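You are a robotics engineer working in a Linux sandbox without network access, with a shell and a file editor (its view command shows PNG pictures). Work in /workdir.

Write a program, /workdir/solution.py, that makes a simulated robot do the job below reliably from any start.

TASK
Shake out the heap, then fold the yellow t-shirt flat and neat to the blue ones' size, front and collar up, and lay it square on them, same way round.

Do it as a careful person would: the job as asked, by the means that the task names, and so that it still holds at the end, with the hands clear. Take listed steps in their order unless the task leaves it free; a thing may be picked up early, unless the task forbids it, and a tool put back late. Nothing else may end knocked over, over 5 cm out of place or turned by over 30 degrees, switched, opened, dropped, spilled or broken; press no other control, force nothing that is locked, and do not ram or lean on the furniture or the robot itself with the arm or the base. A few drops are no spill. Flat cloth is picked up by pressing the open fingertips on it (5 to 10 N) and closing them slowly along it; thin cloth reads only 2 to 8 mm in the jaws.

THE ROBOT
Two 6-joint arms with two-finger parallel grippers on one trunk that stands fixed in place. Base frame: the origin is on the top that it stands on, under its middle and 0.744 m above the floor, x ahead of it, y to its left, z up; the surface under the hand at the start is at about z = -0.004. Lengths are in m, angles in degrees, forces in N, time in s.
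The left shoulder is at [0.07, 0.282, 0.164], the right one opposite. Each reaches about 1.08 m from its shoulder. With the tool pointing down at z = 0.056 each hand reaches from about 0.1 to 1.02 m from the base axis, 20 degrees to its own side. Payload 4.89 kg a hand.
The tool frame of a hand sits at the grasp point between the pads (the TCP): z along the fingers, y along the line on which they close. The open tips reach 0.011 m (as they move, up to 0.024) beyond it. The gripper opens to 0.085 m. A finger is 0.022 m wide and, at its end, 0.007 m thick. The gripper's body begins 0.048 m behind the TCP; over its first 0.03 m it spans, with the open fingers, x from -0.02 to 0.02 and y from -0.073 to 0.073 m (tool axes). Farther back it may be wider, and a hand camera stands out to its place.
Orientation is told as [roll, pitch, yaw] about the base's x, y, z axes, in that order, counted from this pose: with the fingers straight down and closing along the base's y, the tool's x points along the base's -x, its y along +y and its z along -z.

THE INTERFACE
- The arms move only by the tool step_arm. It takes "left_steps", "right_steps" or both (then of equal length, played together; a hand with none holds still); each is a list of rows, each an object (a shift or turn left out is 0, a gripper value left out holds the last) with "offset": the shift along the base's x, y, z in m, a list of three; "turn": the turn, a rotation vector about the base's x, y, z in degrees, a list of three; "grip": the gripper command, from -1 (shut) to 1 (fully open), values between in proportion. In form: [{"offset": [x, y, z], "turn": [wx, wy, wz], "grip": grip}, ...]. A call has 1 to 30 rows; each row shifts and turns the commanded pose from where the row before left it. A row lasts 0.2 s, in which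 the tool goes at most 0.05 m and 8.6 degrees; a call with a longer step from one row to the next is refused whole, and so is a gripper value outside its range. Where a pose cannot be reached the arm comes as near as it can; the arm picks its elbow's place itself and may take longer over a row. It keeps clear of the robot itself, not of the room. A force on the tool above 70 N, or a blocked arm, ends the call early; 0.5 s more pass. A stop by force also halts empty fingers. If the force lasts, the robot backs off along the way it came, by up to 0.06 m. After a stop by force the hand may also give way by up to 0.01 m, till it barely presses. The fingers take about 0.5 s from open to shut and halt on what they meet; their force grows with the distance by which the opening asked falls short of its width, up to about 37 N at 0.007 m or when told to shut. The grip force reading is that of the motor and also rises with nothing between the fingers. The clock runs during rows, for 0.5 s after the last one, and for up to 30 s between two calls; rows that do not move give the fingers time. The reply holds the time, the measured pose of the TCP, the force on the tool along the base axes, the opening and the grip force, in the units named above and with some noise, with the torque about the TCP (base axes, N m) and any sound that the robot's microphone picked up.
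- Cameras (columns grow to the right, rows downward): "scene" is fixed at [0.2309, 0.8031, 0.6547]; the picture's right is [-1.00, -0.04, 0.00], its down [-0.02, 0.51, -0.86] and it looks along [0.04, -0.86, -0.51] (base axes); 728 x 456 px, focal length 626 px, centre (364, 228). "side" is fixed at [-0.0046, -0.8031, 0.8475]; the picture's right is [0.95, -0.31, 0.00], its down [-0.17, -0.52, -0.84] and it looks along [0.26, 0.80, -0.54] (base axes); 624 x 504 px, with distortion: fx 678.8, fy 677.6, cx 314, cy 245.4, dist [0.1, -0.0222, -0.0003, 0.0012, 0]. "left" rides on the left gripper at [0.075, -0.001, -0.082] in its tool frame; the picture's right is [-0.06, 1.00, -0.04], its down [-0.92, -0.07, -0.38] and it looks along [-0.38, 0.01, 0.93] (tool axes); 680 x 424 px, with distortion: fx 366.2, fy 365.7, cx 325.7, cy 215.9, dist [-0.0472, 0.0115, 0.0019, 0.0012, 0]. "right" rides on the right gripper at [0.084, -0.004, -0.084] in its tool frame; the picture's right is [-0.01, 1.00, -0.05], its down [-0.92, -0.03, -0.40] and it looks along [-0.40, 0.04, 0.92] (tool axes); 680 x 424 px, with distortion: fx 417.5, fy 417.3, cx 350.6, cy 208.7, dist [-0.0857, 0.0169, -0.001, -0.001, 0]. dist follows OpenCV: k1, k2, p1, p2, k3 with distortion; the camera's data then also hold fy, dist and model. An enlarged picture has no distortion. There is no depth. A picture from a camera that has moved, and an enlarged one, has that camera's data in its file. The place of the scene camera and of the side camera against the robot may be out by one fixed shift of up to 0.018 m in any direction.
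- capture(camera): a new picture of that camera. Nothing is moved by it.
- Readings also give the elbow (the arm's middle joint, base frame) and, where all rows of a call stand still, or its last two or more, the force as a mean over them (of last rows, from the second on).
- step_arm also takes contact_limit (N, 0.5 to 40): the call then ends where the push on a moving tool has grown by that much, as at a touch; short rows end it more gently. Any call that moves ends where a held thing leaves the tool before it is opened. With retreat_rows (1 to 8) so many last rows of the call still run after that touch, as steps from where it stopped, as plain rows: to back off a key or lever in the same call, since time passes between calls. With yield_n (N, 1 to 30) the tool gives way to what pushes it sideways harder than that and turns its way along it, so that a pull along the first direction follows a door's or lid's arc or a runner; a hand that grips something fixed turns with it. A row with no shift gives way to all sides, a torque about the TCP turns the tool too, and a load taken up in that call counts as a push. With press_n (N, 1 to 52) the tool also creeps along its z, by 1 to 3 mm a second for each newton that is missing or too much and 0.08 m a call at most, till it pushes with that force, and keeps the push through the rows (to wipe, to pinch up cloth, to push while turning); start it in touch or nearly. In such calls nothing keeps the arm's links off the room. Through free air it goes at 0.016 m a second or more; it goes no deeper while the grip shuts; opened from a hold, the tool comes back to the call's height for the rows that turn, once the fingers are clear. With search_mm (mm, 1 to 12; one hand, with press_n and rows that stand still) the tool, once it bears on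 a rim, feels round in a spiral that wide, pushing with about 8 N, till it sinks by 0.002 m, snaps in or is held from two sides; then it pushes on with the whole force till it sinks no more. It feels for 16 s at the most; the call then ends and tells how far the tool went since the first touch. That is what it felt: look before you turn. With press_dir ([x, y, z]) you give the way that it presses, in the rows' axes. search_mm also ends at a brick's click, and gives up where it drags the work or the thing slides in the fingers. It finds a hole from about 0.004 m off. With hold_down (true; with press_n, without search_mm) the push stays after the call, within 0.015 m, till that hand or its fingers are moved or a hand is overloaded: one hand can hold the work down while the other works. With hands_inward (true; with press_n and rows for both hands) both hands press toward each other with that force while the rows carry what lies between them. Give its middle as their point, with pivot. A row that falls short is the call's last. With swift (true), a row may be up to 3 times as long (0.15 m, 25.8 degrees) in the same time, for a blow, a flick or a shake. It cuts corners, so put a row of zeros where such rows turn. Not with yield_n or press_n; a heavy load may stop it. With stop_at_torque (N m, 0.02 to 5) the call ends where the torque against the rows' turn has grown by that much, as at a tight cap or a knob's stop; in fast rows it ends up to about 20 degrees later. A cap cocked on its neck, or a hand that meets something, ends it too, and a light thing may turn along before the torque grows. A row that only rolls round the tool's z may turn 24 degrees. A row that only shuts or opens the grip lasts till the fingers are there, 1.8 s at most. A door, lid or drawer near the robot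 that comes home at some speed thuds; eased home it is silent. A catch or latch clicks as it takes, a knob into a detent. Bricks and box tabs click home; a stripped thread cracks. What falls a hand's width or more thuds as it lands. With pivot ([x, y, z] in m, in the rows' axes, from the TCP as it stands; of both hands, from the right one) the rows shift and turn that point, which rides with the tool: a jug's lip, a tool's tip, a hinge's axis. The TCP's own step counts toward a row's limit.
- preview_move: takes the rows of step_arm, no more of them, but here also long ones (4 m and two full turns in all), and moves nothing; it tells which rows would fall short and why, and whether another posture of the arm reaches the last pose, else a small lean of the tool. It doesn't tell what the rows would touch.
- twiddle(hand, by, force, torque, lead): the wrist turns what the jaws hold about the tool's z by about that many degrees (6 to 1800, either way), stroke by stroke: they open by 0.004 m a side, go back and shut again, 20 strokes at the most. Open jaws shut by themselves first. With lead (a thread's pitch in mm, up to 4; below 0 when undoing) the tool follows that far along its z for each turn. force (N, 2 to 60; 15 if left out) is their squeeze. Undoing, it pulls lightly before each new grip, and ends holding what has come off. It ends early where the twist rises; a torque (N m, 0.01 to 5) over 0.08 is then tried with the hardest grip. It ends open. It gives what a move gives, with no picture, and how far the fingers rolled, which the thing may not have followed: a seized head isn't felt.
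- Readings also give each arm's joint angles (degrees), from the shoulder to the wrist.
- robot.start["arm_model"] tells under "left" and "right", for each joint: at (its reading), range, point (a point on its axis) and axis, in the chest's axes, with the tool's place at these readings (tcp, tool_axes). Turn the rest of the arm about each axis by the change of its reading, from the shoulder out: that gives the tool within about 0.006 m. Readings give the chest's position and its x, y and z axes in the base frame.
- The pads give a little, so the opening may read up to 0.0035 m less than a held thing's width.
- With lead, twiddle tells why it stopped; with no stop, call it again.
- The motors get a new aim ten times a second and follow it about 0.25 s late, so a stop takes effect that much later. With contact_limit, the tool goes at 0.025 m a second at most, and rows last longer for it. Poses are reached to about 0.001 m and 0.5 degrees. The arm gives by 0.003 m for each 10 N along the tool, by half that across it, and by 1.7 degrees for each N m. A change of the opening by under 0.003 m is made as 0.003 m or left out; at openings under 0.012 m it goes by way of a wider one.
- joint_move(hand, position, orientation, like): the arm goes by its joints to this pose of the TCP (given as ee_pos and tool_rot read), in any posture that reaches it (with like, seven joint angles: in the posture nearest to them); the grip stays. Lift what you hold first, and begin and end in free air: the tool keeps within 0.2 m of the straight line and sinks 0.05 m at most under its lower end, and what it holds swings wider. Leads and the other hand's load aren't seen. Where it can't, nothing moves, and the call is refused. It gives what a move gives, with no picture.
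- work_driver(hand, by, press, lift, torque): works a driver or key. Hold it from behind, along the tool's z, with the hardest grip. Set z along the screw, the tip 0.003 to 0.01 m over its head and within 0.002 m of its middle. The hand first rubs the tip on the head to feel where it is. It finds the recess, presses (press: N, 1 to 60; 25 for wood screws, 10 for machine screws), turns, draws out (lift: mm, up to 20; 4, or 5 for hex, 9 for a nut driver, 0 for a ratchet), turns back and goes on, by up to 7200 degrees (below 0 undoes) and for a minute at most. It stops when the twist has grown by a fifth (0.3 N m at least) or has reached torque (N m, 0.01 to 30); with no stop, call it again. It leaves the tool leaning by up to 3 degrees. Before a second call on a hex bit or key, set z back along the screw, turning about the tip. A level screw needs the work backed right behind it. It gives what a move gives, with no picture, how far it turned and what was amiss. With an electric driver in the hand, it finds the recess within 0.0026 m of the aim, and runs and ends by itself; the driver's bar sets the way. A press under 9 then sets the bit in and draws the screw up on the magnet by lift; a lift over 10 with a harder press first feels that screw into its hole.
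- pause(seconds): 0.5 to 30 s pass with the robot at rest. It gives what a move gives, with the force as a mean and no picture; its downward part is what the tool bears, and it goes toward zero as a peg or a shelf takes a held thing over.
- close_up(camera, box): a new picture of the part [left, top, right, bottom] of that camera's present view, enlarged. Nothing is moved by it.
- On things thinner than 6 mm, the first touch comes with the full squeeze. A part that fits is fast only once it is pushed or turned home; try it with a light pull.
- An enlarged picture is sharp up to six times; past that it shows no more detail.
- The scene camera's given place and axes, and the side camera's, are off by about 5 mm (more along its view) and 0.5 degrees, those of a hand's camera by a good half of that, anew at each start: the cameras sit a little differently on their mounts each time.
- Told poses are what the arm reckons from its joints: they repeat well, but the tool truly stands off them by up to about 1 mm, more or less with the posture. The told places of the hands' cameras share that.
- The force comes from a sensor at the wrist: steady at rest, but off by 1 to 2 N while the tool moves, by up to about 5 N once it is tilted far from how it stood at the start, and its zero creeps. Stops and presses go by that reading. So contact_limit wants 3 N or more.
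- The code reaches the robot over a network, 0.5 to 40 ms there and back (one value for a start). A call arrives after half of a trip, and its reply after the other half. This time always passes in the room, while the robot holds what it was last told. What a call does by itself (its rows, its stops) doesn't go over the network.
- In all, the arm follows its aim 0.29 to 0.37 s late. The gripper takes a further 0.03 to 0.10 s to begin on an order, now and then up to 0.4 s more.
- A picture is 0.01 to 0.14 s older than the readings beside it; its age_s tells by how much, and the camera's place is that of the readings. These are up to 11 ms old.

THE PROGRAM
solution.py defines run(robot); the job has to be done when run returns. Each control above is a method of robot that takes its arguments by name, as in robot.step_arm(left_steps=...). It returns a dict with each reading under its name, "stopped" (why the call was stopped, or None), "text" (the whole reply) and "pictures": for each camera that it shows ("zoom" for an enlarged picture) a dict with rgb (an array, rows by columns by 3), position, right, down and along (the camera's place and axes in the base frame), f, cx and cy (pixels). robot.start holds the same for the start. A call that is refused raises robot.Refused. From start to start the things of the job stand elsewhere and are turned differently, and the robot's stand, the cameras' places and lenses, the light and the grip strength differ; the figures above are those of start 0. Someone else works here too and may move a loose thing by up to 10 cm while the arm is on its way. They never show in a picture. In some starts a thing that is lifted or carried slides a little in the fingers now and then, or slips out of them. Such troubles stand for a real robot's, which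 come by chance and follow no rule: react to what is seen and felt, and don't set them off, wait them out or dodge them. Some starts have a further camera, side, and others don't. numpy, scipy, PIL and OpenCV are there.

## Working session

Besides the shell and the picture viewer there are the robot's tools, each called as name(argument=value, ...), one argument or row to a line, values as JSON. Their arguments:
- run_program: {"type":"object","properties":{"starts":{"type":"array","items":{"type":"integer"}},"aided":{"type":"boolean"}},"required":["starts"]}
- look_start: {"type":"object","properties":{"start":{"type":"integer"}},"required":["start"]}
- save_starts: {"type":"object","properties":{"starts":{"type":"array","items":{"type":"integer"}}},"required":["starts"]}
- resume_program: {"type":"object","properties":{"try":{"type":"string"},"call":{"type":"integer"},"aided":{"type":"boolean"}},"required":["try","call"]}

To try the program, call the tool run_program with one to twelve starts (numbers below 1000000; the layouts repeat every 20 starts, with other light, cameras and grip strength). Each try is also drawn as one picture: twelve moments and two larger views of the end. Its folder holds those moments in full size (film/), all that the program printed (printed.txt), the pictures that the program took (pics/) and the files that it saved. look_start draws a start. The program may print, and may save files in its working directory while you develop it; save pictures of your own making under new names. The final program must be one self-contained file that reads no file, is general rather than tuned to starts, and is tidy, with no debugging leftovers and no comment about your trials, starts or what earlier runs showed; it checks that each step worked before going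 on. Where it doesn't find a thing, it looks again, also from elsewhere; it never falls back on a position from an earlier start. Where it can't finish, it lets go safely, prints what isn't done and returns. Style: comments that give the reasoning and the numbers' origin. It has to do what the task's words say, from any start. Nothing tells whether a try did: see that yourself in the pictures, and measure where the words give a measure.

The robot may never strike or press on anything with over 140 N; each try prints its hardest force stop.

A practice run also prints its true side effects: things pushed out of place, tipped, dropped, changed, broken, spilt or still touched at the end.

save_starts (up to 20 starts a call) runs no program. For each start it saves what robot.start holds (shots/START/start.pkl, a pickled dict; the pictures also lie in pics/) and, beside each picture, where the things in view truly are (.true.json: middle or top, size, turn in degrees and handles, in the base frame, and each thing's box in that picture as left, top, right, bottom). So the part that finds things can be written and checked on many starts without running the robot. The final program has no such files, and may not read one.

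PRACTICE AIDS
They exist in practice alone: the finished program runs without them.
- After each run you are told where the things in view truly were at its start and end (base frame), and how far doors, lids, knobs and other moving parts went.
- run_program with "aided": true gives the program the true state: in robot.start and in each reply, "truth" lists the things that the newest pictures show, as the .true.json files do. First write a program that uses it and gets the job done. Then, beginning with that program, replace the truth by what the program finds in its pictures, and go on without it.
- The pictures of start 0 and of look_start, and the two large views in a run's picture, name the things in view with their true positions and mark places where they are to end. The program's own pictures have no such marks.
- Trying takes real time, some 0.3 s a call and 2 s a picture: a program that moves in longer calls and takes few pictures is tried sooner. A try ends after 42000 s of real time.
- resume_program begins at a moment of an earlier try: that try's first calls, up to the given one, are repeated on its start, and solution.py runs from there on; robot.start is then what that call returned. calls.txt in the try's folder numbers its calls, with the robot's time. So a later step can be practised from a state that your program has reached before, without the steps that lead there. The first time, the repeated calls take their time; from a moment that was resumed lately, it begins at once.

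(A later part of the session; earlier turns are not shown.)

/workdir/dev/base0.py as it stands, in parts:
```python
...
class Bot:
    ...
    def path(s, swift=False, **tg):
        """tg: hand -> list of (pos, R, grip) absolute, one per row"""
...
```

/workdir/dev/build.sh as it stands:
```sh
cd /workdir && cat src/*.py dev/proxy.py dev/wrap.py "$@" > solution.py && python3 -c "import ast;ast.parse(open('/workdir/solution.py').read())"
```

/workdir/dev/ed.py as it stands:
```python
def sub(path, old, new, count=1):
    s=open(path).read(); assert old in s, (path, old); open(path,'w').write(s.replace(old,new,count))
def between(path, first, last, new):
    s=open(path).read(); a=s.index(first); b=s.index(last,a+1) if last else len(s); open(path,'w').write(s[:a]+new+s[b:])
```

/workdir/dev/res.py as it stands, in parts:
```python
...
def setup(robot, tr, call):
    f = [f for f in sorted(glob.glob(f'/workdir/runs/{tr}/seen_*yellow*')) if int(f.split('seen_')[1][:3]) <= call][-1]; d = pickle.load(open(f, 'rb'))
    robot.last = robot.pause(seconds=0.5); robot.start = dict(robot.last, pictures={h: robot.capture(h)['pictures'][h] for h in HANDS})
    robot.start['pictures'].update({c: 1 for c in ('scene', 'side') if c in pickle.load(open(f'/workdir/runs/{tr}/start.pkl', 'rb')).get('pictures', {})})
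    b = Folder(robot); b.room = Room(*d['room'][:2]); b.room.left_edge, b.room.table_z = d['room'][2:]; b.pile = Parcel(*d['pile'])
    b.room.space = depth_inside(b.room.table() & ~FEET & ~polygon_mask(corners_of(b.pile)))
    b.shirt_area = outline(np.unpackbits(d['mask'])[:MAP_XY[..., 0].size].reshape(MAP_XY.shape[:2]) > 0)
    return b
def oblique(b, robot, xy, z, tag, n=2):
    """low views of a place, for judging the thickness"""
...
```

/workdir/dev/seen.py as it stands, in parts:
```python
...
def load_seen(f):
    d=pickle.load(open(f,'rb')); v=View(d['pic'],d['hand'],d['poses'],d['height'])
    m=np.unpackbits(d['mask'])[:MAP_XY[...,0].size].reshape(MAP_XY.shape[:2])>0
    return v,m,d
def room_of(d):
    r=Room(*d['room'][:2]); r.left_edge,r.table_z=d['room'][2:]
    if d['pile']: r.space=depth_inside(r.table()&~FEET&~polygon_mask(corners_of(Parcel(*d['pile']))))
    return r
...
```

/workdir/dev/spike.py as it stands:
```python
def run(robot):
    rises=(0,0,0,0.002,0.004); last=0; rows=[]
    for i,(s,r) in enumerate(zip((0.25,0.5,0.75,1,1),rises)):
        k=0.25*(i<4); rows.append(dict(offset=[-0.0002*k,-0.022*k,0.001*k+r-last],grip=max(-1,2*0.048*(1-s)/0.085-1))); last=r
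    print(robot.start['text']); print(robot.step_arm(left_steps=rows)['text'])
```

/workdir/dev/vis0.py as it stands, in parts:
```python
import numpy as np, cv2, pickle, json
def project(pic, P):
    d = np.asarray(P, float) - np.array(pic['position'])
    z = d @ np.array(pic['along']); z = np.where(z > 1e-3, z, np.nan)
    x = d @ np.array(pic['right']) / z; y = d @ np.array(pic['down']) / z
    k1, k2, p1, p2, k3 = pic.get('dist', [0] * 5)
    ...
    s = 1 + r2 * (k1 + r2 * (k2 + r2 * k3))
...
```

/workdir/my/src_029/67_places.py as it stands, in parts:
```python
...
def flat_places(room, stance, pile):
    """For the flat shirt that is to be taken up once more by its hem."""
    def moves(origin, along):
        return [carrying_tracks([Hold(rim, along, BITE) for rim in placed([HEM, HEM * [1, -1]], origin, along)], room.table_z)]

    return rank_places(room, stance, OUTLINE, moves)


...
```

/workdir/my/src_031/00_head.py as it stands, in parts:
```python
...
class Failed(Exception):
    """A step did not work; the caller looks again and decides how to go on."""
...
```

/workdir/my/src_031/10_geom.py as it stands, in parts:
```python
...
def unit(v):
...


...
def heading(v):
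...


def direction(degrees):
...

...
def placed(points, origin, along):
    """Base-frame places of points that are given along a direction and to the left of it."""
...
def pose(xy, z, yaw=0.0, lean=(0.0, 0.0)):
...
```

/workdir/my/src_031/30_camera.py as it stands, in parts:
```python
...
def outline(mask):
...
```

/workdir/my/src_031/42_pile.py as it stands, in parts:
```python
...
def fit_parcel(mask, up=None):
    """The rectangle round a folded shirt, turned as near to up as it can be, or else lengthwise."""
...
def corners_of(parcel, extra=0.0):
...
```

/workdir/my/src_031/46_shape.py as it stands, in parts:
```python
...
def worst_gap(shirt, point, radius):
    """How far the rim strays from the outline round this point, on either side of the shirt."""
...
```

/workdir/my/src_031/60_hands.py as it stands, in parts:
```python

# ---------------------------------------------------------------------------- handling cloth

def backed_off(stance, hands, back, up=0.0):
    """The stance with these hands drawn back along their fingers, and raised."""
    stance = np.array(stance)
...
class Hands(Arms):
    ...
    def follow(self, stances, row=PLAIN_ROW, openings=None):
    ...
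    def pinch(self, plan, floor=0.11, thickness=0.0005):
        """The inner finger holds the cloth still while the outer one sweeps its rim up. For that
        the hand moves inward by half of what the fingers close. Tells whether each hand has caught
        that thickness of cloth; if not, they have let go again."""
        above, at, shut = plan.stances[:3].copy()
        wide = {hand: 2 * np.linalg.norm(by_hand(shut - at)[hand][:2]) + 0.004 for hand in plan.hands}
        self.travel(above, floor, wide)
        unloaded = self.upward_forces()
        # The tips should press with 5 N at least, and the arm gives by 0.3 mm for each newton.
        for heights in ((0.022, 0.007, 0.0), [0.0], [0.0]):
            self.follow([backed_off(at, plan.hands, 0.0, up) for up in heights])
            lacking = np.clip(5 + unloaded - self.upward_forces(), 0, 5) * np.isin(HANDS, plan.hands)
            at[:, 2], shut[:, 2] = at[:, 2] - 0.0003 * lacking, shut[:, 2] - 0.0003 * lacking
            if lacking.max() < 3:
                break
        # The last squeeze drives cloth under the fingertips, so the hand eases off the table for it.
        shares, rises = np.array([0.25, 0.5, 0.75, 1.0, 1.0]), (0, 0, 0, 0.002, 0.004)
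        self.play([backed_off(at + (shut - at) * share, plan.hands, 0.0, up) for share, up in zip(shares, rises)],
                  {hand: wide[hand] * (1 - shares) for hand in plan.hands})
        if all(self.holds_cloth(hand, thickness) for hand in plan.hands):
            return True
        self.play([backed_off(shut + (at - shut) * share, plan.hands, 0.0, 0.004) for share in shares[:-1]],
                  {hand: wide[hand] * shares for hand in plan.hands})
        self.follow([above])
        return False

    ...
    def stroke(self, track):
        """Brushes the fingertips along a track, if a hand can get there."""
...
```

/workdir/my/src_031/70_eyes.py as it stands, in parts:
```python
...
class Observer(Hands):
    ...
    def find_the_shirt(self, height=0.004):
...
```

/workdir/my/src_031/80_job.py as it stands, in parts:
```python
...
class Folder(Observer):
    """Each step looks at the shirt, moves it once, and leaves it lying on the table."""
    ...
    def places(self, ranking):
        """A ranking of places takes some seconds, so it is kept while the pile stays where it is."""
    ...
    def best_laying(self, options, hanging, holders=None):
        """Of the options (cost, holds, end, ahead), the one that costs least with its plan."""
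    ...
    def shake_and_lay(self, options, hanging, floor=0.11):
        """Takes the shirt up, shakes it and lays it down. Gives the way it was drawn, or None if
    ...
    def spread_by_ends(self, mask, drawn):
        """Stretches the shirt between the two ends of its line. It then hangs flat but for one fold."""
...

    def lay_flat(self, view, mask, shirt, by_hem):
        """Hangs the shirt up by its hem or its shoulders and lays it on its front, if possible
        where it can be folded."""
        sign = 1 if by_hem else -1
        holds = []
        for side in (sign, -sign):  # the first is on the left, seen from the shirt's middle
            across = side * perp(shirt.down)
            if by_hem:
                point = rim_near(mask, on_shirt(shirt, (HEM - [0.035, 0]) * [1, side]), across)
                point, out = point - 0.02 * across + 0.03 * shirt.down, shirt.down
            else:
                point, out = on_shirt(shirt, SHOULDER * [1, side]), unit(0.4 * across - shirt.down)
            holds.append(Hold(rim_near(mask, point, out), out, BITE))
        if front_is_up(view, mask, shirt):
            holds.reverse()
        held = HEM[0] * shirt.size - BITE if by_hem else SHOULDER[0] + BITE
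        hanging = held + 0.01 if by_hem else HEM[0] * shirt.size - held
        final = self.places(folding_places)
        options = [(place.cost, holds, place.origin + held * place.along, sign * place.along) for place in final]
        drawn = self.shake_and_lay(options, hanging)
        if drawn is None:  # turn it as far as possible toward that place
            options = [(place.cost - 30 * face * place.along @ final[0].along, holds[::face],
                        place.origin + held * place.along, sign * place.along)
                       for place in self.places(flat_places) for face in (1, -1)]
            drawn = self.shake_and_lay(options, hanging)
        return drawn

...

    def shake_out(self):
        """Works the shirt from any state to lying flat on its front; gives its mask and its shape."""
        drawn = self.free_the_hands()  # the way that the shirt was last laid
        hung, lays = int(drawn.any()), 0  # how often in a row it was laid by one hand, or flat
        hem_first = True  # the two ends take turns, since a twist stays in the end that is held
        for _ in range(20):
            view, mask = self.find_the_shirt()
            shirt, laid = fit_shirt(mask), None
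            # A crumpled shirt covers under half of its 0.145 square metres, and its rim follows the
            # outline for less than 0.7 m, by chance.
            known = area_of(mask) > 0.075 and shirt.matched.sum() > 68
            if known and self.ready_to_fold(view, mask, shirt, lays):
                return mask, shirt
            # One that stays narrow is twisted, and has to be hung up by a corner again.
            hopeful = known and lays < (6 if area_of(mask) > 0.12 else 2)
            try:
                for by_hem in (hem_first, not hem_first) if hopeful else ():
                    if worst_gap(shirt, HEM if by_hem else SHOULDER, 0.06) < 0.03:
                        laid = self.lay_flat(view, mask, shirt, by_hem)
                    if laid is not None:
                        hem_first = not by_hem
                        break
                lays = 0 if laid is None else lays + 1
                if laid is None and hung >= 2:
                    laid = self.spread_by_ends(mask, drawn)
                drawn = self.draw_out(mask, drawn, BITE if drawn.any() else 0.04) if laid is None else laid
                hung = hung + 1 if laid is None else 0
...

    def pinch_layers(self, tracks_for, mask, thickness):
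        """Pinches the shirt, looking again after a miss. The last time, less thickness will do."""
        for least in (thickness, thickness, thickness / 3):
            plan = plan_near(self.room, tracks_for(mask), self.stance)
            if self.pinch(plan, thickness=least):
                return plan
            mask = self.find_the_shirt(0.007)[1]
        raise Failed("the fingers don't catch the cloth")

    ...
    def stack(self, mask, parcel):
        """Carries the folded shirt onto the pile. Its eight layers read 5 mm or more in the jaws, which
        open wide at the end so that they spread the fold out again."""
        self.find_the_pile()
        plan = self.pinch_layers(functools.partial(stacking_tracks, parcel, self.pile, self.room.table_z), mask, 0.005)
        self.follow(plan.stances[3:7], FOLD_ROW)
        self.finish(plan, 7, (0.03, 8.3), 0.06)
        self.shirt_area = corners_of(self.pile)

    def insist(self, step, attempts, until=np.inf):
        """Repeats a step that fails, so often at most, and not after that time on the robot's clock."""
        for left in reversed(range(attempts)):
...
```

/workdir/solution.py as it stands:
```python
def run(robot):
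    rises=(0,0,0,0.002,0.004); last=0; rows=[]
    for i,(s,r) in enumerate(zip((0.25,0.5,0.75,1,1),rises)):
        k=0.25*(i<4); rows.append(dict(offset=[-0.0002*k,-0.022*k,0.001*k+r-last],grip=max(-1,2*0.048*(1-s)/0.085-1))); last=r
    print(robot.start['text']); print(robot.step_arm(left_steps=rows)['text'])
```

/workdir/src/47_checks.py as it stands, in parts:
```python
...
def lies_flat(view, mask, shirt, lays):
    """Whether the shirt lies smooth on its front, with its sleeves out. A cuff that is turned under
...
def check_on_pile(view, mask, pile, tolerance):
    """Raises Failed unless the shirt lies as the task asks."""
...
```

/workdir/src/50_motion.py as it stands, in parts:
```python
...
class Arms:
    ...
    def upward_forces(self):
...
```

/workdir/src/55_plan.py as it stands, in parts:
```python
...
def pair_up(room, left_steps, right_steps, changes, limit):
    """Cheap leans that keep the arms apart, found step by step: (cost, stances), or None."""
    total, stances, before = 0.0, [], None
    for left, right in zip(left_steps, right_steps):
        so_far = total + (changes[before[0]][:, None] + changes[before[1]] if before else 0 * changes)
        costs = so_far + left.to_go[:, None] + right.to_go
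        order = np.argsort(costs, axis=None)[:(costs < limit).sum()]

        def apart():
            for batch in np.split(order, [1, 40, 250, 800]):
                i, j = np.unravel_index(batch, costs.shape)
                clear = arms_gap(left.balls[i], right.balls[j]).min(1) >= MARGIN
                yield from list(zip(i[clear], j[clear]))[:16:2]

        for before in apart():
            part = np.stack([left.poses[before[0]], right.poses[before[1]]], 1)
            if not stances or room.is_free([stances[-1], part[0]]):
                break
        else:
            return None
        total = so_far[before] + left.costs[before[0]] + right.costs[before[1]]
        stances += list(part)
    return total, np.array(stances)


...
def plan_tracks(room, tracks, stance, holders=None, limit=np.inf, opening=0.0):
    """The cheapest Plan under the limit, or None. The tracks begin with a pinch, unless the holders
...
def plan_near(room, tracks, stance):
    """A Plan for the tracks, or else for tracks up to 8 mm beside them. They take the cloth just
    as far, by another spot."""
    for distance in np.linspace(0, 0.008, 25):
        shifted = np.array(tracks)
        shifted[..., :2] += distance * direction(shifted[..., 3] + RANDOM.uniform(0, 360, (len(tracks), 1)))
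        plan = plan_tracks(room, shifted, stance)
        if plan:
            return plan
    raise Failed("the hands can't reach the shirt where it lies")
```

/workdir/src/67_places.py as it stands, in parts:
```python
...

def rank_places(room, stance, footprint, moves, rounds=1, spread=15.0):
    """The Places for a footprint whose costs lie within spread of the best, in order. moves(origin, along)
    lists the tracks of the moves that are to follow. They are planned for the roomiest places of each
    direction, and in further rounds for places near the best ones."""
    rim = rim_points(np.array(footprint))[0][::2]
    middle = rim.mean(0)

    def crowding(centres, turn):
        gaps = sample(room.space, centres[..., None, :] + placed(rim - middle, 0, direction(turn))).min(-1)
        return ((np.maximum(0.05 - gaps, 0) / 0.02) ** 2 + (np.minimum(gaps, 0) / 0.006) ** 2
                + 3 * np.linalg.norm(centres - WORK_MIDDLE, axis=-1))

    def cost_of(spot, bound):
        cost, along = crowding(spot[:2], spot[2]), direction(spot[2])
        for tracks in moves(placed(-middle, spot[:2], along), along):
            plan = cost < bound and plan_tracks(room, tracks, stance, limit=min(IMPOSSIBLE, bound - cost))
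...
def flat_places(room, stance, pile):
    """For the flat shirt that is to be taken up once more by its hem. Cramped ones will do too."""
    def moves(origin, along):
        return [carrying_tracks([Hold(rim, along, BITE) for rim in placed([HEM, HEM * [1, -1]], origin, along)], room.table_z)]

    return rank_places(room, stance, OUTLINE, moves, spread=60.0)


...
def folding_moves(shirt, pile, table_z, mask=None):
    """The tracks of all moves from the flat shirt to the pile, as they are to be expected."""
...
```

```bash
cd /workdir && sed -e 's/rises=(0,0,0,0.002,0.004)/rises=(0.0014,0.0014,0.0014,0.0034,0.0054)/' -e "s/print(robot.start\['text'\]); print(robot.step_arm(left_steps=rows)\['text'\])/print([l for l in robot.step_arm(left_steps=rows)['text'].split('\\\\n') if l.startswith(('left_ee','left_ft','left_op','stop'))])/" dev/spike.py > solution.py; cat solution.py
```

```text
def run(robot):
    rises=(0.0014,0.0014,0.0014,0.0034,0.0054); last=0; rows=[]
    for i,(s,r) in enumerate(zip((0.25,0.5,0.75,1,1),rises)):
        k=0.25*(i<4); rows.append(dict(offset=[-0.0002*k,-0.022*k,0.001*k+r-last],grip=max(-1,2*0.048*(1-s)/0.085-1))); last=r
    print([l for l in robot.step_arm(left_steps=rows)['text'].split('\n') if l.startswith(('left_ee','left_ft','left_op','stop'))])
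```

resume_program(
  try="031_start121",
  call=127,
)

```text
start 121: the program ran to its end; ended at 280 s after 1 calls; force stops 0; side effects: wash tee is still touched; picture: runs/033_start121/film.png
truly, at the start (base frame, m): yellow t-shirt middle [0.038, 0.154, 0.025], its own corners (two of the hem, then the upper outer ends) [[0.013, 0.132, 0.003], [0.039, 0.135, -0.004], [0.125, 0.096, -0.005], [-0.024, 0.237, -0.004]], the middle of its top edge [0.073, 0.186, -0.004], 22% lying open; folded blue t-shirt middle [0.368, -0.078, 0.024]; folded blue t-shirt middle [0.366, -0.07, 0.004]
truly, at the end (base frame, m): yellow t-shirt middle [0.297, 0.316, 0.009], its own corners (two of the hem, then the upper outer ends) [[0.337, 0.526, -0.002], [0.255, 0.325, -0.004], [0.243, 0.063, 0.009], [0.38, 0.473, 0.007]], the middle of its top edge [0.318, 0.27, -0.004], 34% lying open; folded blue t-shirt middle [0.369, -0.074, 0.024]; folded blue t-shirt middle [0.366, -0.07, 0.004]
['left_ee_pos: [0.3429, 0.525, 0.0206]', 'left_ft_force: [0.4, 1.4, 5.0]', 'left_opening: 0.0027']
```

```bash
cd /workdir && sed -i -e 's/rises=(0.0014,0.0014,0.0014,0.0034,0.0054)/rises=(0,0.0005,0.0015,0.003,0.004)/' solution.py
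```

```text
(no output)
```

resume_program(
  try="031_start121",
  call=127,
)

```text
start 121: the program ran to its end; ended at 280 s after 1 calls; force stops 1, the hardest at 99 N; side effects: wash tee is still touched; picture: runs/034_start121/film.png
truly, at the start (base frame, m): yellow t-shirt middle [0.038, 0.154, 0.025], its own corners (two of the hem, then the upper outer ends) [[0.013, 0.132, 0.003], [0.039, 0.135, -0.004], [0.125, 0.096, -0.005], [-0.024, 0.237, -0.004]], the middle of its top edge [0.073, 0.186, -0.004], 22% lying open; folded blue t-shirt middle [0.368, -0.078, 0.024]; folded blue t-shirt middle [0.366, -0.07, 0.004]
truly, at the end (base frame, m): yellow t-shirt middle [0.297, 0.316, 0.009], its own corners (two of the hem, then the upper outer ends) [[0.339, 0.539, -0.001], [0.255, 0.325, -0.004], [0.243, 0.063, 0.009], [0.379, 0.473, 0.006]], the middle of its top edge [0.318, 0.27, -0.004], 35% lying open; folded blue t-shirt middle [0.369, -0.074, 0.024]; folded blue t-shirt middle [0.366, -0.07, 0.004]
['left_ee_pos: [0.3445, 0.5378, 0.0215]', 'left_ft_force: [0.9, 0.9, 3.9]', 'left_opening: 0.0023', 'stops so far: 1, the hardest at 99 N', 'stopped in row 4 (left hand): the force on the tool passed its limit at 99 N (the readings are from after the stop); the commanded pose is now the measured one']
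```

```bash
cd /workdir && python3 - <<'E'
exec(open('dev/ed.py').read())
between('src/60_hands.py','        # The tips should press with 5 N at least','        # The last squeeze','''        # The tips should press with 5 to 8 N; much harder, they stick and jack the hand up as they close.
        for heights in ((0.022, 0.007, 0.0), [0.0], [0.0]):
            self.follow([backed_off(at, plan.hands, 0.0, up) for up in heights])
            forces = self.upward_forces() - unloaded
            lacking = np.minimum(np.clip(forces, 5, 8) - forces, 5) * np.isin(HANDS, plan.hands)
            at[:, 2], shut[:, 2] = at[:, 2] - GIVE * lacking, shut[:, 2] - GIVE * lacking
            if -2 < lacking.min() and lacking.max() < 3:
                break
''')
sub('src/60_hands.py','''handling cloth
''','''handling cloth
GIVE = 0.0003  # how far the arm gives along the tool for each newton

''')
E
grep -h "== best_laying\|>> \|!!" runs/031_start121/log.txt | cut -c1-250; python3 dev/seen.py 6 0.4 0.72 runs/031_start121/seen_*yellow*
```

```text
[   57   23.5 #14] >> calibrate left [0.034, 0.166]
[   61   28.5 #18] >> calibrate right [0.034, 0.166]
[   69   36.6 #22] >> free_the_hands
[   80   44.2 #24] >> draw_out [0.0, 0.0] 0.04
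[   82   44.2 #24] == best_laying [[0.774, ['left'], '<(11, 2, 6)>'], [[[[0.138, 0.17], [0.901, 0.434], 0.04, 0.0]], [0.236, 0.053], [-0.259, -0.966]]] cpu 0.8
[  313   63.3 #33] >> draw_out [-0.259, -0.966] 0.028
[  313   63.3 #33] == best_laying [[0.335, ['left'], '<(11, 2, 6)>'], [[[[0.356, 0.392], [0.292, 0.956], 0.028, 0.0]], [0.236, 0.053], [-0.259, -0.966]]] cpu 0.0
[  427   80.3 #42] >> spread_by_ends [-0.259, -0.966]
[  428   80.3 #42] == best_laying [[24.621, ['right', 'left'], '<(11, 2, 6)>'], [[[[0.247, 0.033], [-0.028, -1.0], 0.028, 0.0], [[0.302, 0.516], [0.385, 0.923], 0.028, 0.0]], [0.189, 0.337], [-0.5, 0.866]]] cpu 0.2
[  614  107.6 #56] >> lay_flat [[0.406, 0.215], [-0.943, 0.332], 0.959, '<(168,)>', '<(168,)>'] False
[  821  107.6 #56] == best_laying [[4.023, ['left', 'right'], '<(11, 2, 6)>'], [[[[0.415, 0.348], [0.999, 0.042], 0.028, 0.0], [[0.337, 0.099], [0.752, -0.659], 0.028, 0.0]], [0.429, 0.238], [0.877, 0.481]]] cpu 0.7
[ 1004  158.7 #68] >> lay_flat [[0.452, 0.268], [-0.844, -0.536], 0.977, '<(168,)>', '<(168,)>'] True
[ 1007  158.7 #68] == best_laying [None, None] cpu 1.0
[ 1007  158.7 #68] == best_laying [[16.56, ['left', 'right'], '<(11, 2, 6)>'], [[[[0.039, 0.158], [-0.844, -0.536], 0.028, 0.0], [[0.176, -0.071], [-0.844, -0.536], 0.028, 0.0]], [0.295, 0.179], [0.866, 0.5]]] cpu 0.1
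[ 1237  182.0 #80] >> draw_out [0.866, 0.5] 0.028
[ 1237  182.0 #80] == best_laying [[0.774, ['left'], '<(11, 2, 6)>'], [[[[-0.093, 0.197], [-0.817, 0.577], 0.028, 0.0]], [0.317, 0.567], [-0.259, 0.966]]] cpu 0.1
[ 1405  201.6 #89] >> draw_out [-0.259, 0.966] 0.028
[ 1405  201.6 #89] == best_laying [[0.335, ['left'], '<(11, 2, 6)>'], [[[[0.438, 0.061], [0.399, -0.917], 0.028, 0.0]], [0.236, 0.053], [-0.259, -0.966]]] cpu 0.0
[ 1522  221.0 #98] >> spread_by_ends [-0.259, -0.966]
[ 1522  221.0 #98] == best_laying [None, None] cpu 0.1
[ 1522  221.0 #98] >> draw_out [-0.259, -0.966] 0.028
[ 1522  221.0 #98] == best_laying [[0.774, ['left'], '<(11, 2, 6)>'], [[[[0.307, 0.549], [0.412, 0.911], 0.028, 0.0]], [0.236, 0.053], [-0.259, -0.966]]] cpu 0.0
[ 1632  238.4 #107] >> spread_by_ends [-0.259, -0.966]
[ 1632  238.4 #107] == best_laying [None, None] cpu 0.2
[ 1632  238.4 #107] >> draw_out [-0.259, -0.966] 0.028
[ 1632  238.4 #107] == best_laying [[0.774, ['left'], '<(11, 2, 6)>'], [[[[0.301, 0.525], [-0.16, 0.987], 0.028, 0.0]], [0.236, 0.053], [-0.259, -0.966]]] cpu 0.0
[ 1738  256.1 #116] >> spread_by_ends [-0.259, -0.966]
[ 1738  256.1 #116] == best_laying [None, None] cpu 0.2
[ 1738  256.1 #116] >> draw_out [-0.259, -0.966] 0.028
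[ 1739  256.1 #116] == best_laying [[0.774, ['left'], '<(11, 2, 6)>'], [[[[0.266, 0.538], [-0.612, 0.791], 0.028, 0.0]], [0.236, 0.053], [-0.259, -0.966]]] cpu 0.0
[ 1835  274.0 #125] >> spread_by_ends [-0.259, -0.966]
[ 1835  274.0 #125] == best_laying [None, None] cpu 0.2
[ 1835  274.0 #125] >> draw_out [-0.259, -0.966] 0.028
[ 1835  274.0 #125] == best_laying [[0.335, ['left'], '<(11, 2, 6)>'], [[[[0.345, 0.551], [0.009, 1.0], 0.028, 0.0]], [0.236, 0.053], [-0.259, -0.966]]] cpu 0.0
[ 1851  279.6 #128] !! pinch Failed('stopped in row 4 (left hand): the force on the tool passed its limit at 101 N (the readings are from after the stop); the commanded pose is now the measured one')
[ 1851  279.6 #128] !! draw_out Failed('stopped in row 4 (left hand): the force on the tool passed its limit at 101 N (the readings are from after the stop); the commanded pose is now the measured one')
[ 1851  279.6 #128] >> free_the_hands
[ 1879  285.6 #133] >> draw_out [0.0, 0.0] 0.04
[ 1879  285.6 #133] == best_laying [[0.335, ['left'], '<(11, 2, 6)>'], [[[[0.228, 0.051], [-0.452, -0.892], 0.04, 0.0]], [0.236, 0.053], [-0.259, -0.966]]] cpu 0.0
[ 1969  303.1 #142] >> draw_out [-0.259, -0.966] 0.028
[ 1969  303.1 #142] == best_laying [[0.335, ['left'], '<(11, 2, 6)>'], [[[[0.415, 0.521], [0.284, 0.959], 0.028, 0.0]], [0.236, 0.053], [-0.259, -0.966]]] cpu 0.0
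[ 2063  320.4 #151] >> spread_by_ends [-0.259, -0.966]
[ 2064  320.4 #151] == best_laying [[26.726, ['right', 'left'], '<(11, 2, 6)>'], [[[[0.232, 0.041], [-0.338, -0.941], 0.028, 0.0], [[0.34, 0.524], [0.023, 1.0], 0.028, 0.0]], [0.189, 0.337], [-0.5, 0.866]]] cpu 0.2
[ 2185  341.5 #162] >> draw_out [-0.5, 0.866] 0.028
[ 2185  341.5 #162] == best_laying [[0.335, ['left'], '<(11, 2, 6)>'], [[[[0.288, 0.093], [0.085, -0.996], 0.028, 0.0]], [0.236, 0.053], [-0.259, -0.966]]] cpu 0.0
[ 2276  359.5 #171] >> draw_out [-0.259, -0.966] 0.028
[ 2276  359.5 #171] == best_laying [[0.774, ['left'], '<(11, 2, 6)>'], [[[[0.298, 0.545], [0.062, 0.998], 0.028, 0.0]], [0.236, 0.053], [-0.259, -0.966]]] cpu 0.0
[ 2357  377.5 #180] >> spread_by_ends [-0.259, -0.966]
[ 2357  377.5 #180] == best_laying [[28.108, ['right', 'left'], '<(11, 2, 6)>'], [[[[0.23, 0.042], [-0.253, -0.967], 0.028, 0.0], [[0.269, 0.539], [-0.161, 0.987], 0.028, 0.0]], [0.189, 0.337], [-0.5, 0.866]]] cpu 0.2
```

View /workdir/my/m.png

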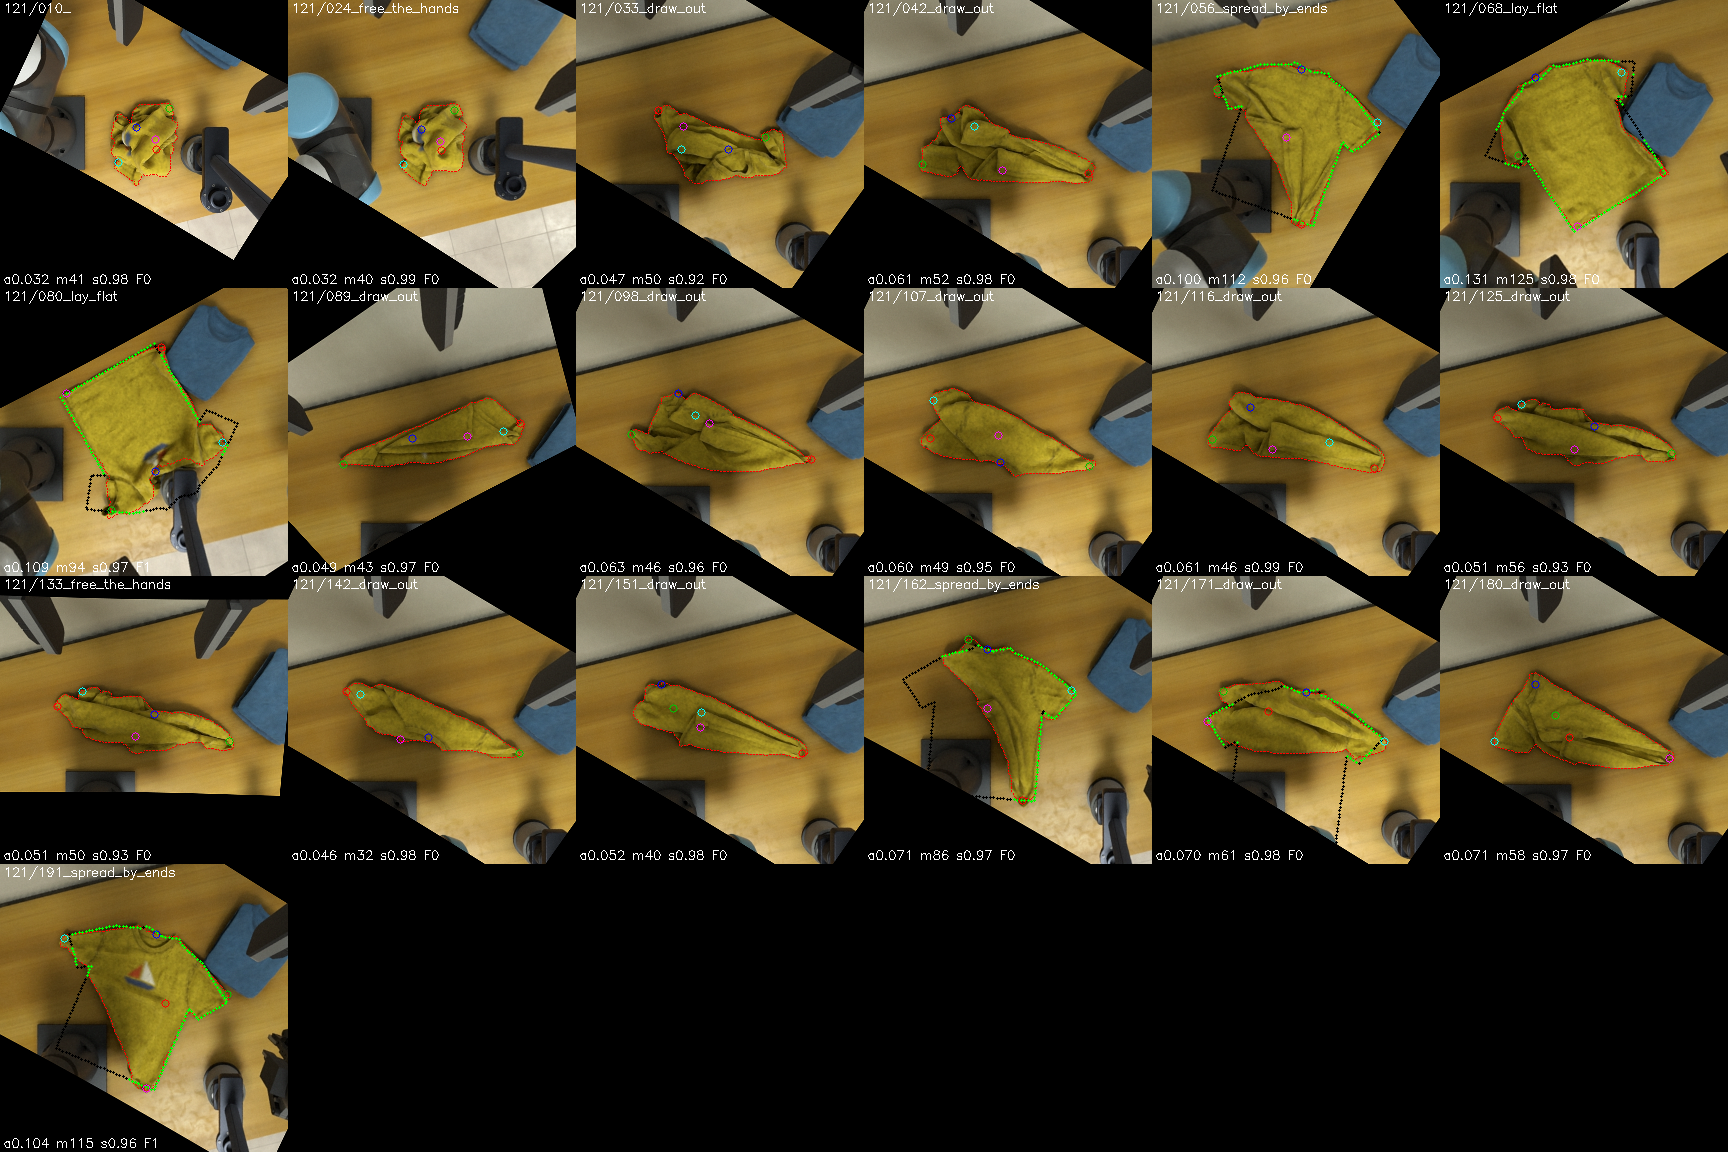

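```bash
cd /workdir && cat > dev/t57.py <<'E'
exec(open('/workdir/dev/seen.py').read().split("if __name__")[0])
def folder(f):
    v,m,d=load_seen(f)
    class R: pass
    r=R(); r.start=pickle.load(open(os.path.dirname(f)+'/start.pkl','rb')); b=Folder(r); b.room=room_of(d); b.pile=Parcel(*d['pile']); b.stance=d['stance']; return b,v,m
if __name__=='__main__':
  ranked={}
  for n in ('098','107','116','125'):
    b,v,m=folder(f'runs/031_start121/seen_{n}_yellow_draw_out.pkl'); b.ranked=ranked; b.ranked_for=b.pile.middle
    def sl(options,hanging,floor=0.11):
        plan,o=b.best_laying(options,hanging); print(n,len(options),plan and (plan.cost,o[1:]))
    b.shake_and_lay=sl; b.spread_by_ends(m,np.array([-0.259,-0.966]))
  for f in (line_places,spread_places,flat_places): print(f.__name__,[(round(p.cost,1),np.round(p.origin,2).tolist(),round(heading(p.along))) for p in b.places(f)])
E
python3 dev/t57.py
```

```text
098 6 None
107 6 (np.float64(41.29549843031658), (array([0.189, 0.337]), array([-0.5  ,  0.866])))
116 6 None
125 6 None
line_places [(np.float64(0.8), [0.42, 0.46], 60), (np.float64(0.8), [0.24, 0.05], -105), (np.float64(0.9), [0.24, 0.09], -105), (np.float64(0.9), [0.32, 0.57], 105), (np.float64(1.0), [0.32, 0.61], 105), (np.float64(1.0), [0.44, 0.13], -75), (np.float64(1.0), [0.38, 0.42], 60), (np.float64(1.1), [0.18, -0.0], -120), (np.float64(1.1), [0.34, 0.16], -90), (np.float64(1.1), [0.36, 0.57], 75), (np.float64(1.1), [0.3, 0.16], -90), (np.float64(1.1), [0.34, 0.66], 90), (np.float64(1.3), [0.47, 0.17], 0), (np.float64(1.4), [0.44, 0.09], -75), (np.float64(1.6), [0.38, 0.66], 90), (np.float64(1.7), [0.43, 0.17], 0), (np.float64(1.7), [0.54, -0.0], -60), (np.float64(1.8), [-0.03, 0.17], 180), (np.float64(2.2), [0.36, 0.61], 75), (np.float64(2.3), [0.46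, 0.27], 15), (np.float64(2.8), [-0.02, 0.15], -165), (np.float64(3.0), [0.14, -0.0], -120), (np.float64(3.1), [0.26, 0.54], 120), (np.float64(3.3), [0.26, 0.5], 120), (np.float64(3.3), [0.42, 0.27], 15), (np.float64(4.3), [-0.03, 0.21], 180), (np.float64(4.7), [0.46, 0.11], -15), (np.float64(4.7), [0.42, 0.11], -15), (np.float64(6.1), [0.13, 0.66], 135), (np.float64(6.9), [0.47, 0.34], 45), (np.float64(7.2), [0.02, 0.11], -165), (np.float64(7.5), [0.35, 0.33], 30), (np.float64(9.3), [0.05, 0.13], -150), (np.float64(9.8), [0.5, 0.04], -60), (np.float64(11.5), [0.59, -0.04], -45), (np.float64(11.8), [0.13, -0.0], -135), (np.float64(12.2), [0.51, 0.28], -45)]
spread_places [(np.float64(21.0), [0.19, 0.34], 120), (np.float64(26.8), [0.17, 0.36], 150), (np.float64(27.6), [0.16, 0.29], 165)]
flat_places [(np.float64(38.1), [-0.04, -0.01], 30), (np.float64(50.1), [0.29, 0.45], -75), (np.float64(51.5), [-0.01, -0.1], 45), (np.float64(67.6), [0.19, -0.07], 105), (np.float64(80.0), [0.32, -0.01], 120)]
```

```bash
cd /workdir && python3 - <<'E'
exec(open('dev/ed.py').read())
P='src/67_places.py'
sub(P,'moves, rounds=1, spread=15.0):','moves, rounds=4, spread=60.0):')
sub(P,'''    middle = rim.mean(0)
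''','''    middle = rim.mean(0)
    rings = np.vstack([rim - middle, 0.8 * (rim - middle)])
''')
sub(P,'placed(rim - middle, 0, direction(turn))','placed(rings, 0, direction(turn))')
sub(P,'return rank_places(room, stance, OUTLINE, moves, spread=60.0)','return rank_places(room, stance, OUTLINE, moves)')
sub(P,' by its hem. Cramped ones will do too."""',' by its hem."""')
P='src/55_plan.py'
sub(P,'''    """A Plan for the tracks, or else for tracks up to 8 mm beside them. They take the cloth just
    as far, by another spot."""''','''    """A Plan for the tracks, or else for tracks up to 8 mm beside them, which take the cloth just
    as far by another spot; or None."""''')
sub(P,'''    raise Failed("the hands can't reach the shirt where it lies")
''','''    return None
''')
open('src/65_tracks.py','a').write('''

def patting_track(top, table_z):
    """Presses down the fold's round and the chest of the shirt on the pile, as thin as its eight layers."""
    spots = [(0.02 - top.length / 2, across) for across in (-0.055, 0, 0.055)] + [(0.01, 0.04), (0.01, -0.04)]
    track = [pose(spot, table_z + PILE_HEIGHT + up, heading(top.up))
             for spot in placed(spots, top.middle, top.up) for up in (0.045, 0.008, 0.008, 0.045)]
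    return track + track[-1:]
''')
P='src/80_job.py'
between(P,'    def lay_flat(','        sign = 1 if by_hem','''    def lay_flat(self, view, mask, shirt, by_hem, direct):
        """Hangs the shirt up by its hem or its shoulders. Lays it directly on its front where it can be
        folded, or else turned as far as possible toward that place."""
''')
between(P,'        options = [(place.cost, holds, place.origin + held','    def shake_out','''        choices = [(place.cost, 1, place) for place in final] if direct else [
            (place.cost - 30 * face * place.along @ final[0].along, face, place)
            for place in self.places(flat_places) for face in (1, -1)]
        return self.shake_and_lay([(cost, holds[::face], place.origin + held * place.along, sign * place.along)
                                   for cost, face, place in choices], hanging)

    def ready_to_fold(self, view, mask, shirt, lays):
        moves = folding_moves(shirt, self.pile, self.room.table_z, mask) if lies_flat(view, mask, shirt, lays) else []
        if lays >= 3:  # the pile may stand where only one hand fits over it
            del moves[1:2]
        return bool(moves) and all(plan_tracks(self.room, tracks, self.stance) for tracks in moves)

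''')
sub(P,'''                for by_hem in (hem_first, not hem_first) if hopeful else ():
''','''                for direct, by_hem in itertools.product((True, False), (hem_first, not hem_first)):
''')
sub(P,'''                    if worst_gap(shirt, HEM if by_hem else SHOULDER, 0.06) < 0.03:
                        laid = self.lay_flat(view, mask, shirt, by_hem)''','''                    if hopeful and worst_gap(shirt, HEM if by_hem else SHOULDER, 0.06) < 0.03:
                        laid = self.lay_flat(view, mask, shirt, by_hem, direct)''')
sub(P,'def pinch_layers(self, tracks_for, mask, thickness):','def pinch_layers(self, tracks_for, mask, thickness, one_hand_will_do=False):')
sub(P,'''            plan = plan_near(self.room, tracks_for(mask), self.stance)
''','''            tracks = tracks_for(mask)
            plan = plan_near(self.room, tracks, self.stance)
            if one_hand_will_do and not plan:
                plan = plan_near(self.room, [np.mean(tracks, 0)], self.stance)
            if not plan:
                raise Failed("the hands can't reach the shirt where it lies")
''')
sub(P,'''        plan = self.pinch_layers(functools.partial(stacking_tracks, parcel, self.pile, self.room.table_z), mask, 0.005)
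''','''        tracks_for = functools.partial(stacking_tracks, parcel, self.pile, self.room.table_z)
        plan = self.pinch_layers(tracks_for, mask, 0.005, one_hand_will_do=True)
''')
sub(P,'''        self.shirt_area = corners_of(self.pile)
''','''        self.shirt_area = corners_of(self.pile)
        with contextlib.suppress(Failed):  # the look that follows tells whether the shirt lies well
            self.stroke(patting_track(self.pile._replace(length=parcel.length), self.room.table_z))
''')
E
tail -12 src/65_tracks.py; grep -n ">> \|folded_square" runs/023_start83/log.txt | tail -6 | cut -c1-200; ls runs/023_start83/seen* | tail -5
```

```text
        up, forward = (hanging - short) * direction(angle)
        stops.append((edge + forward * ahead, PILE_HEIGHT + up, lean))
    stops.append((stops[-1][0] + 0.7 * FOLD_BITE * ahead, PILE_HEIGHT + 0.012, 0))
    return carrying_tracks(holds, table_z, ahead, stops)


def patting_track(top, table_z):
    """Presses down the fold's round and the chest of the shirt on the pile, as thin as its eight layers."""
    spots = [(0.02 - top.length / 2, across) for across in (-0.055, 0, 0.055)] + [(0.01, 0.04), (0.01, -0.04)]
    track = [pose(spot, table_z + PILE_HEIGHT + up, heading(top.up))
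             for spot in placed(spots, top.middle, top.up) for up in (0.045, 0.008, 0.008, 0.045)]
    return track + track[-1:]
239:[ 3922  347.6 #162] >> stack [[0.346, -0.123], [0.391, -0.921], 0.222, 0.186]
253:[ 4183  369.0 #172] !! folded_square Failed('the folded shirt measures 0.217 by 0.211 m, not 0.213 by 0.177 m')
255:[ 4183  369.0 #172] >> free_the_hands
259:[ 4185  370.3 #174] >> draw_out [0.0, 0.0] 0.04
270:[ 4252  384.2 #181] >> draw_out [0.0, 0.0] 0.04
281:[ 4305  399.2 #188] >> draw_out [0.0, 0.0] 0.04
runs/023_start83/seen_172_yellow_stack.pkl
runs/023_start83/seen_174_yellow_free_the_hands.pkl
runs/023_start83/seen_181_yellow_draw_out.pkl
runs/023_start83/seen_188_yellow_draw_out.pkl
runs/023_start83/seen_197_yellow_draw_out.pkl
```

```bash
cd /workdir && grep -n ">> stack" runs/031_start12[789]/log.txt; cat > dev/x1.py <<'E'

def dev_run(robot):
    b = setup(robot, '031_start127', 87)
    global plan_near
    old = plan_near
    plan_near = lambda room, tracks, stance: old(room, tracks, stance) if len(tracks) == 1 else None
    v, m = b.find_the_shirt(0.012); parcel = fit_parcel(m, unit(np.array(robot.truth['shirt']['neck'][:2]) - outline(m).mean(0)))
    b.stack(m, parcel)
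    try: check_on_pile(*b.find_the_shirt(PILE_HEIGHT + 0.02), b.pile, 0.018)
    except Failed: pass
    oblique(b, robot, b.pile.middle, 0.04, 'obl')
E
sh dev/build.sh dev/res.py dev/x1.py
```

```text
runs/031_start127/log.txt:126:[  977  202.7 #87] >> stack [[0.42, 0.112], [0.284, 0.959], 0.208, 0.172]
runs/031_start128/log.txt:147:[ 1332  234.3 #106] >> stack [[0.349, -0.097], [0.383, -0.924], 0.225, 0.177]
runs/031_start129/log.txt:138:[ 1127  208.9 #95] >> stack [[0.385, 0.008], [-0.216, -0.976], 0.228, 0.17]
```

resume_program(
  try="031_start127",
  call=87,
  aided=true,
)

```text
start 127: the program ran to its end; ended at 242 s after 23 calls; force stops 0; side effects: none; picture: runs/035_start127/film.png
truly, at the start (base frame, m): yellow t-shirt middle [0.163, -0.066, 0.026], its own corners (two of the hem, then the upper outer ends) [[0.131, -0.074, 0.004], [0.156, -0.083, -0.003], [0.213, -0.157, -0.004], [0.147, 0.036, -0.003]], the middle of its top edge [0.209, -0.053, -0.003], 21% lying open; folded blue t-shirt middle [0.372, -0.418, 0.025]; folded blue t-shirt middle [0.366, -0.411, 0.005]
truly, at the end (base frame, m): yellow t-shirt middle [0.358, -0.404, 0.048], its own corners (two of the hem, then the upper outer ends) [[0.453, -0.363, 0.042], [0.446, -0.427, 0.042], [0.375, -0.35, 0.056], [0.381, -0.478, 0.044]], the middle of its top edge [0.465, -0.421, 0.049], 25% lying open; folded blue t-shirt middle [0.372, -0.418, 0.024]; folded blue t-shirt middle [0.366, -0.411, 0.005]
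```

```bash
cd /workdir && cut -c1-200 runs/035_start127/log.txt | tail -32; python3 dev/caps.py 3 560 runs/035_start127/cap_*sta* runs/035_start127/cap_*obl*
```

```text
[    2  203.8 #2]   cap left  [[0.465, 0.204, 0.011], [0.443, 0.202, 0.004], [0.469, 0.093, 0.008], [0.36, 0.145, 0.007]] [0.449, 0.196, -0.003] 0.24 0.036
[    2  203.8 #3]   cap right  [[0.465, 0.204, 0.011], [0.443, 0.202, 0.004], [0.469, 0.093, 0.008], [0.36, 0.145, 0.007]] [0.449, 0.196, -0.003] 0.24 0.036
[    3  205.1 #4]   2r swift=True l:[0.4529,0.4873,0.2496] F[-0.5,0.4,-0.4] o22.4 r:[0.3849,0.054,0.3804] F[-0.4,-0.8,-1.2] o85.1
[    4  205.1 #5]   cap right  [[0.465, 0.204, 0.011], [0.443, 0.202, 0.004], [0.469, 0.093, 0.008], [0.36, 0.145, 0.007]] [0.449, 0.196, -0.003] 0.24 0.036
[    5  205.1 #5] >> stack [[0.42, 0.115], [0.292, 0.956], 0.207, 0.171]
[    6  208.1 #6]   5r swift=True l:[0.4528,0.4876,0.2495] F[-0.4,0.2,-0.3] o22.4 r:[0.351,-0.3737,0.3747] F[-0.2,-1.5,-1.4] o85.1
[    7  208.1 #7]   cap right stack [[0.465, 0.204, 0.011], [0.443, 0.202, 0.004], [0.469, 0.093, 0.008], [0.36, 0.145, 0.007]] [0.449, 0.196, -0.003] 0.24 0.036
[    7  208.1 #7] == fit_pile [[0.369, -0.414], [0.986, -0.165], 0.209, 0.175] cpu 0.1
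[    9  211.0 #8]   10r swift=True l:[0.4529,0.4875,0.2495] F[-0.5,0.2,-0.5] o22.4 r:[0.3934,0.0256,0.0675] F[-0.2,-0.2,-0.3] o53.2
[   17  212.2 #9]   3r l:[0.4528,0.4877,0.2496] F[-0.4,0.4,-0.6] o22.4 r:[0.3948,0.0273,0.0213] F[-0.3,0.5,7.8] o54.3
[   40  213.9 #10]   5r l:[0.4528,0.4876,0.2495] F[-0.6,0.3,-0.3] o22.4 r:[0.4011,0.0492,0.0251] F[0.1,-2.4,5.7] o6.8
[   40  213.9 #10] == pinch True cpu 0.0
[   92  218.5 #11]   19r swift=True l:[0.4529,0.4875,0.2495] F[-0.4,0.4,-0.5] o22.4 r:[0.501,-0.435,0.2705] F[0.2,-0.1,-1.0] o5.3
[  137  221.5 #12]   12r l:[0.4528,0.4876,0.2495] F[-0.5,0.5,-0.4] o22.4 r:[0.3056,-0.4026,0.0751] F[-0.4,-0.8,1.5] o5.3
[  155  223.3 #13]   5r l:[0.4529,0.4876,0.2495] F[-0.3,0.5,-0.6] o22.4 r:[0.2863,-0.3992,0.1243] F[-0.4,0.0,-0.8] o60.0
[  156  223.3 #14]   cap right stage [[0.453, -0.363, 0.042], [0.446, -0.427, 0.042], [0.376, -0.354, 0.067], [0.381, -0.478, 0.047]] [0.464, -0.422, 0.052] 0.24 0.083
[  158  226.1 #15]   6r swift=True l:[0.4528,0.4876,0.2495] F[-0.6,0.5,-0.5] o22.4 r:[0.2808,-0.4585,0.1083] F[-0.7,0.8,0.2] o22.0
[  202  232.8 #16]   30r l:[0.4528,0.4876,0.2495] F[-0.4,0.5,-0.3] o22.4 r:[0.3758,-0.4273,0.1045] F[-0.7,-0.1,-0.4] o22.0
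[  211  235.2 #17]   9r l:[0.4529,0.4876,0.2495] F[-0.3,0.5,-0.2] o22.4 r:[0.3713,-0.4544,0.1539] F[-0.3,-0.3,-0.7] o22.0
[  211  235.2 #17] == stack None cpu 0.5
[  212  236.5 #18]   3r swift=True l:[0.4528,0.4877,0.2495] F[-0.5,0.5,-0.4] o22.4 r:[0.4086,-0.4173,0.3731] F[-0.8,-0.3,0.3] o85.1
[  212  236.5 #19]   cap right stack [[0.453, -0.363, 0.042], [0.446, -0.427, 0.042], [0.375, -0.35, 0.056], [0.381, -0.478, 0.044]] [0.465, -0.421, 0.049] 0.25 0.069
[  213  236.5 #19] == crease_area 0.0 cpu 0.1
[  213  236.5 #19] == folded_square [[0.369, -0.404], [0.997, -0.078], 0.219, 0.17] cpu 0.1
[  213  236.5 #19] !! check_on_pile Failed("the shirt's edges are off those of the pile")
[  214  238.8 #20]   6r swift=True l:[0.4528,0.4877,0.2495] F[-0.6,0.4,-0.3] o22.4 r:[0.3863,-0.2843,0.182] F[-0.2,-1.9,-1.3] o85.1
[  215  238.8 #21]   cap right obl [[0.453, -0.363, 0.042], [0.446, -0.427, 0.042], [0.375, -0.35, 0.056], [0.381, -0.478, 0.044]] [0.465, -0.421, 0.049] 0.25 0.069
[  217  241.6 #22]   11r swift=True l:[0.4529,0.4875,0.2495] F[-0.2,0.1,-0.1] o22.4 r:[0.3507,-0.5412,0.1817] F[-0.6,0.4,-0.3] o85.1
[  218  241.6 #23]   cap right obl [[0.453, -0.363, 0.042], [0.446, -0.427, 0.042], [0.375, -0.35, 0.056], [0.381, -0.478, 0.044]] [0.465, -0.421, 0.049] 0.25 0.069
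[  218  241.6 #23] END
```

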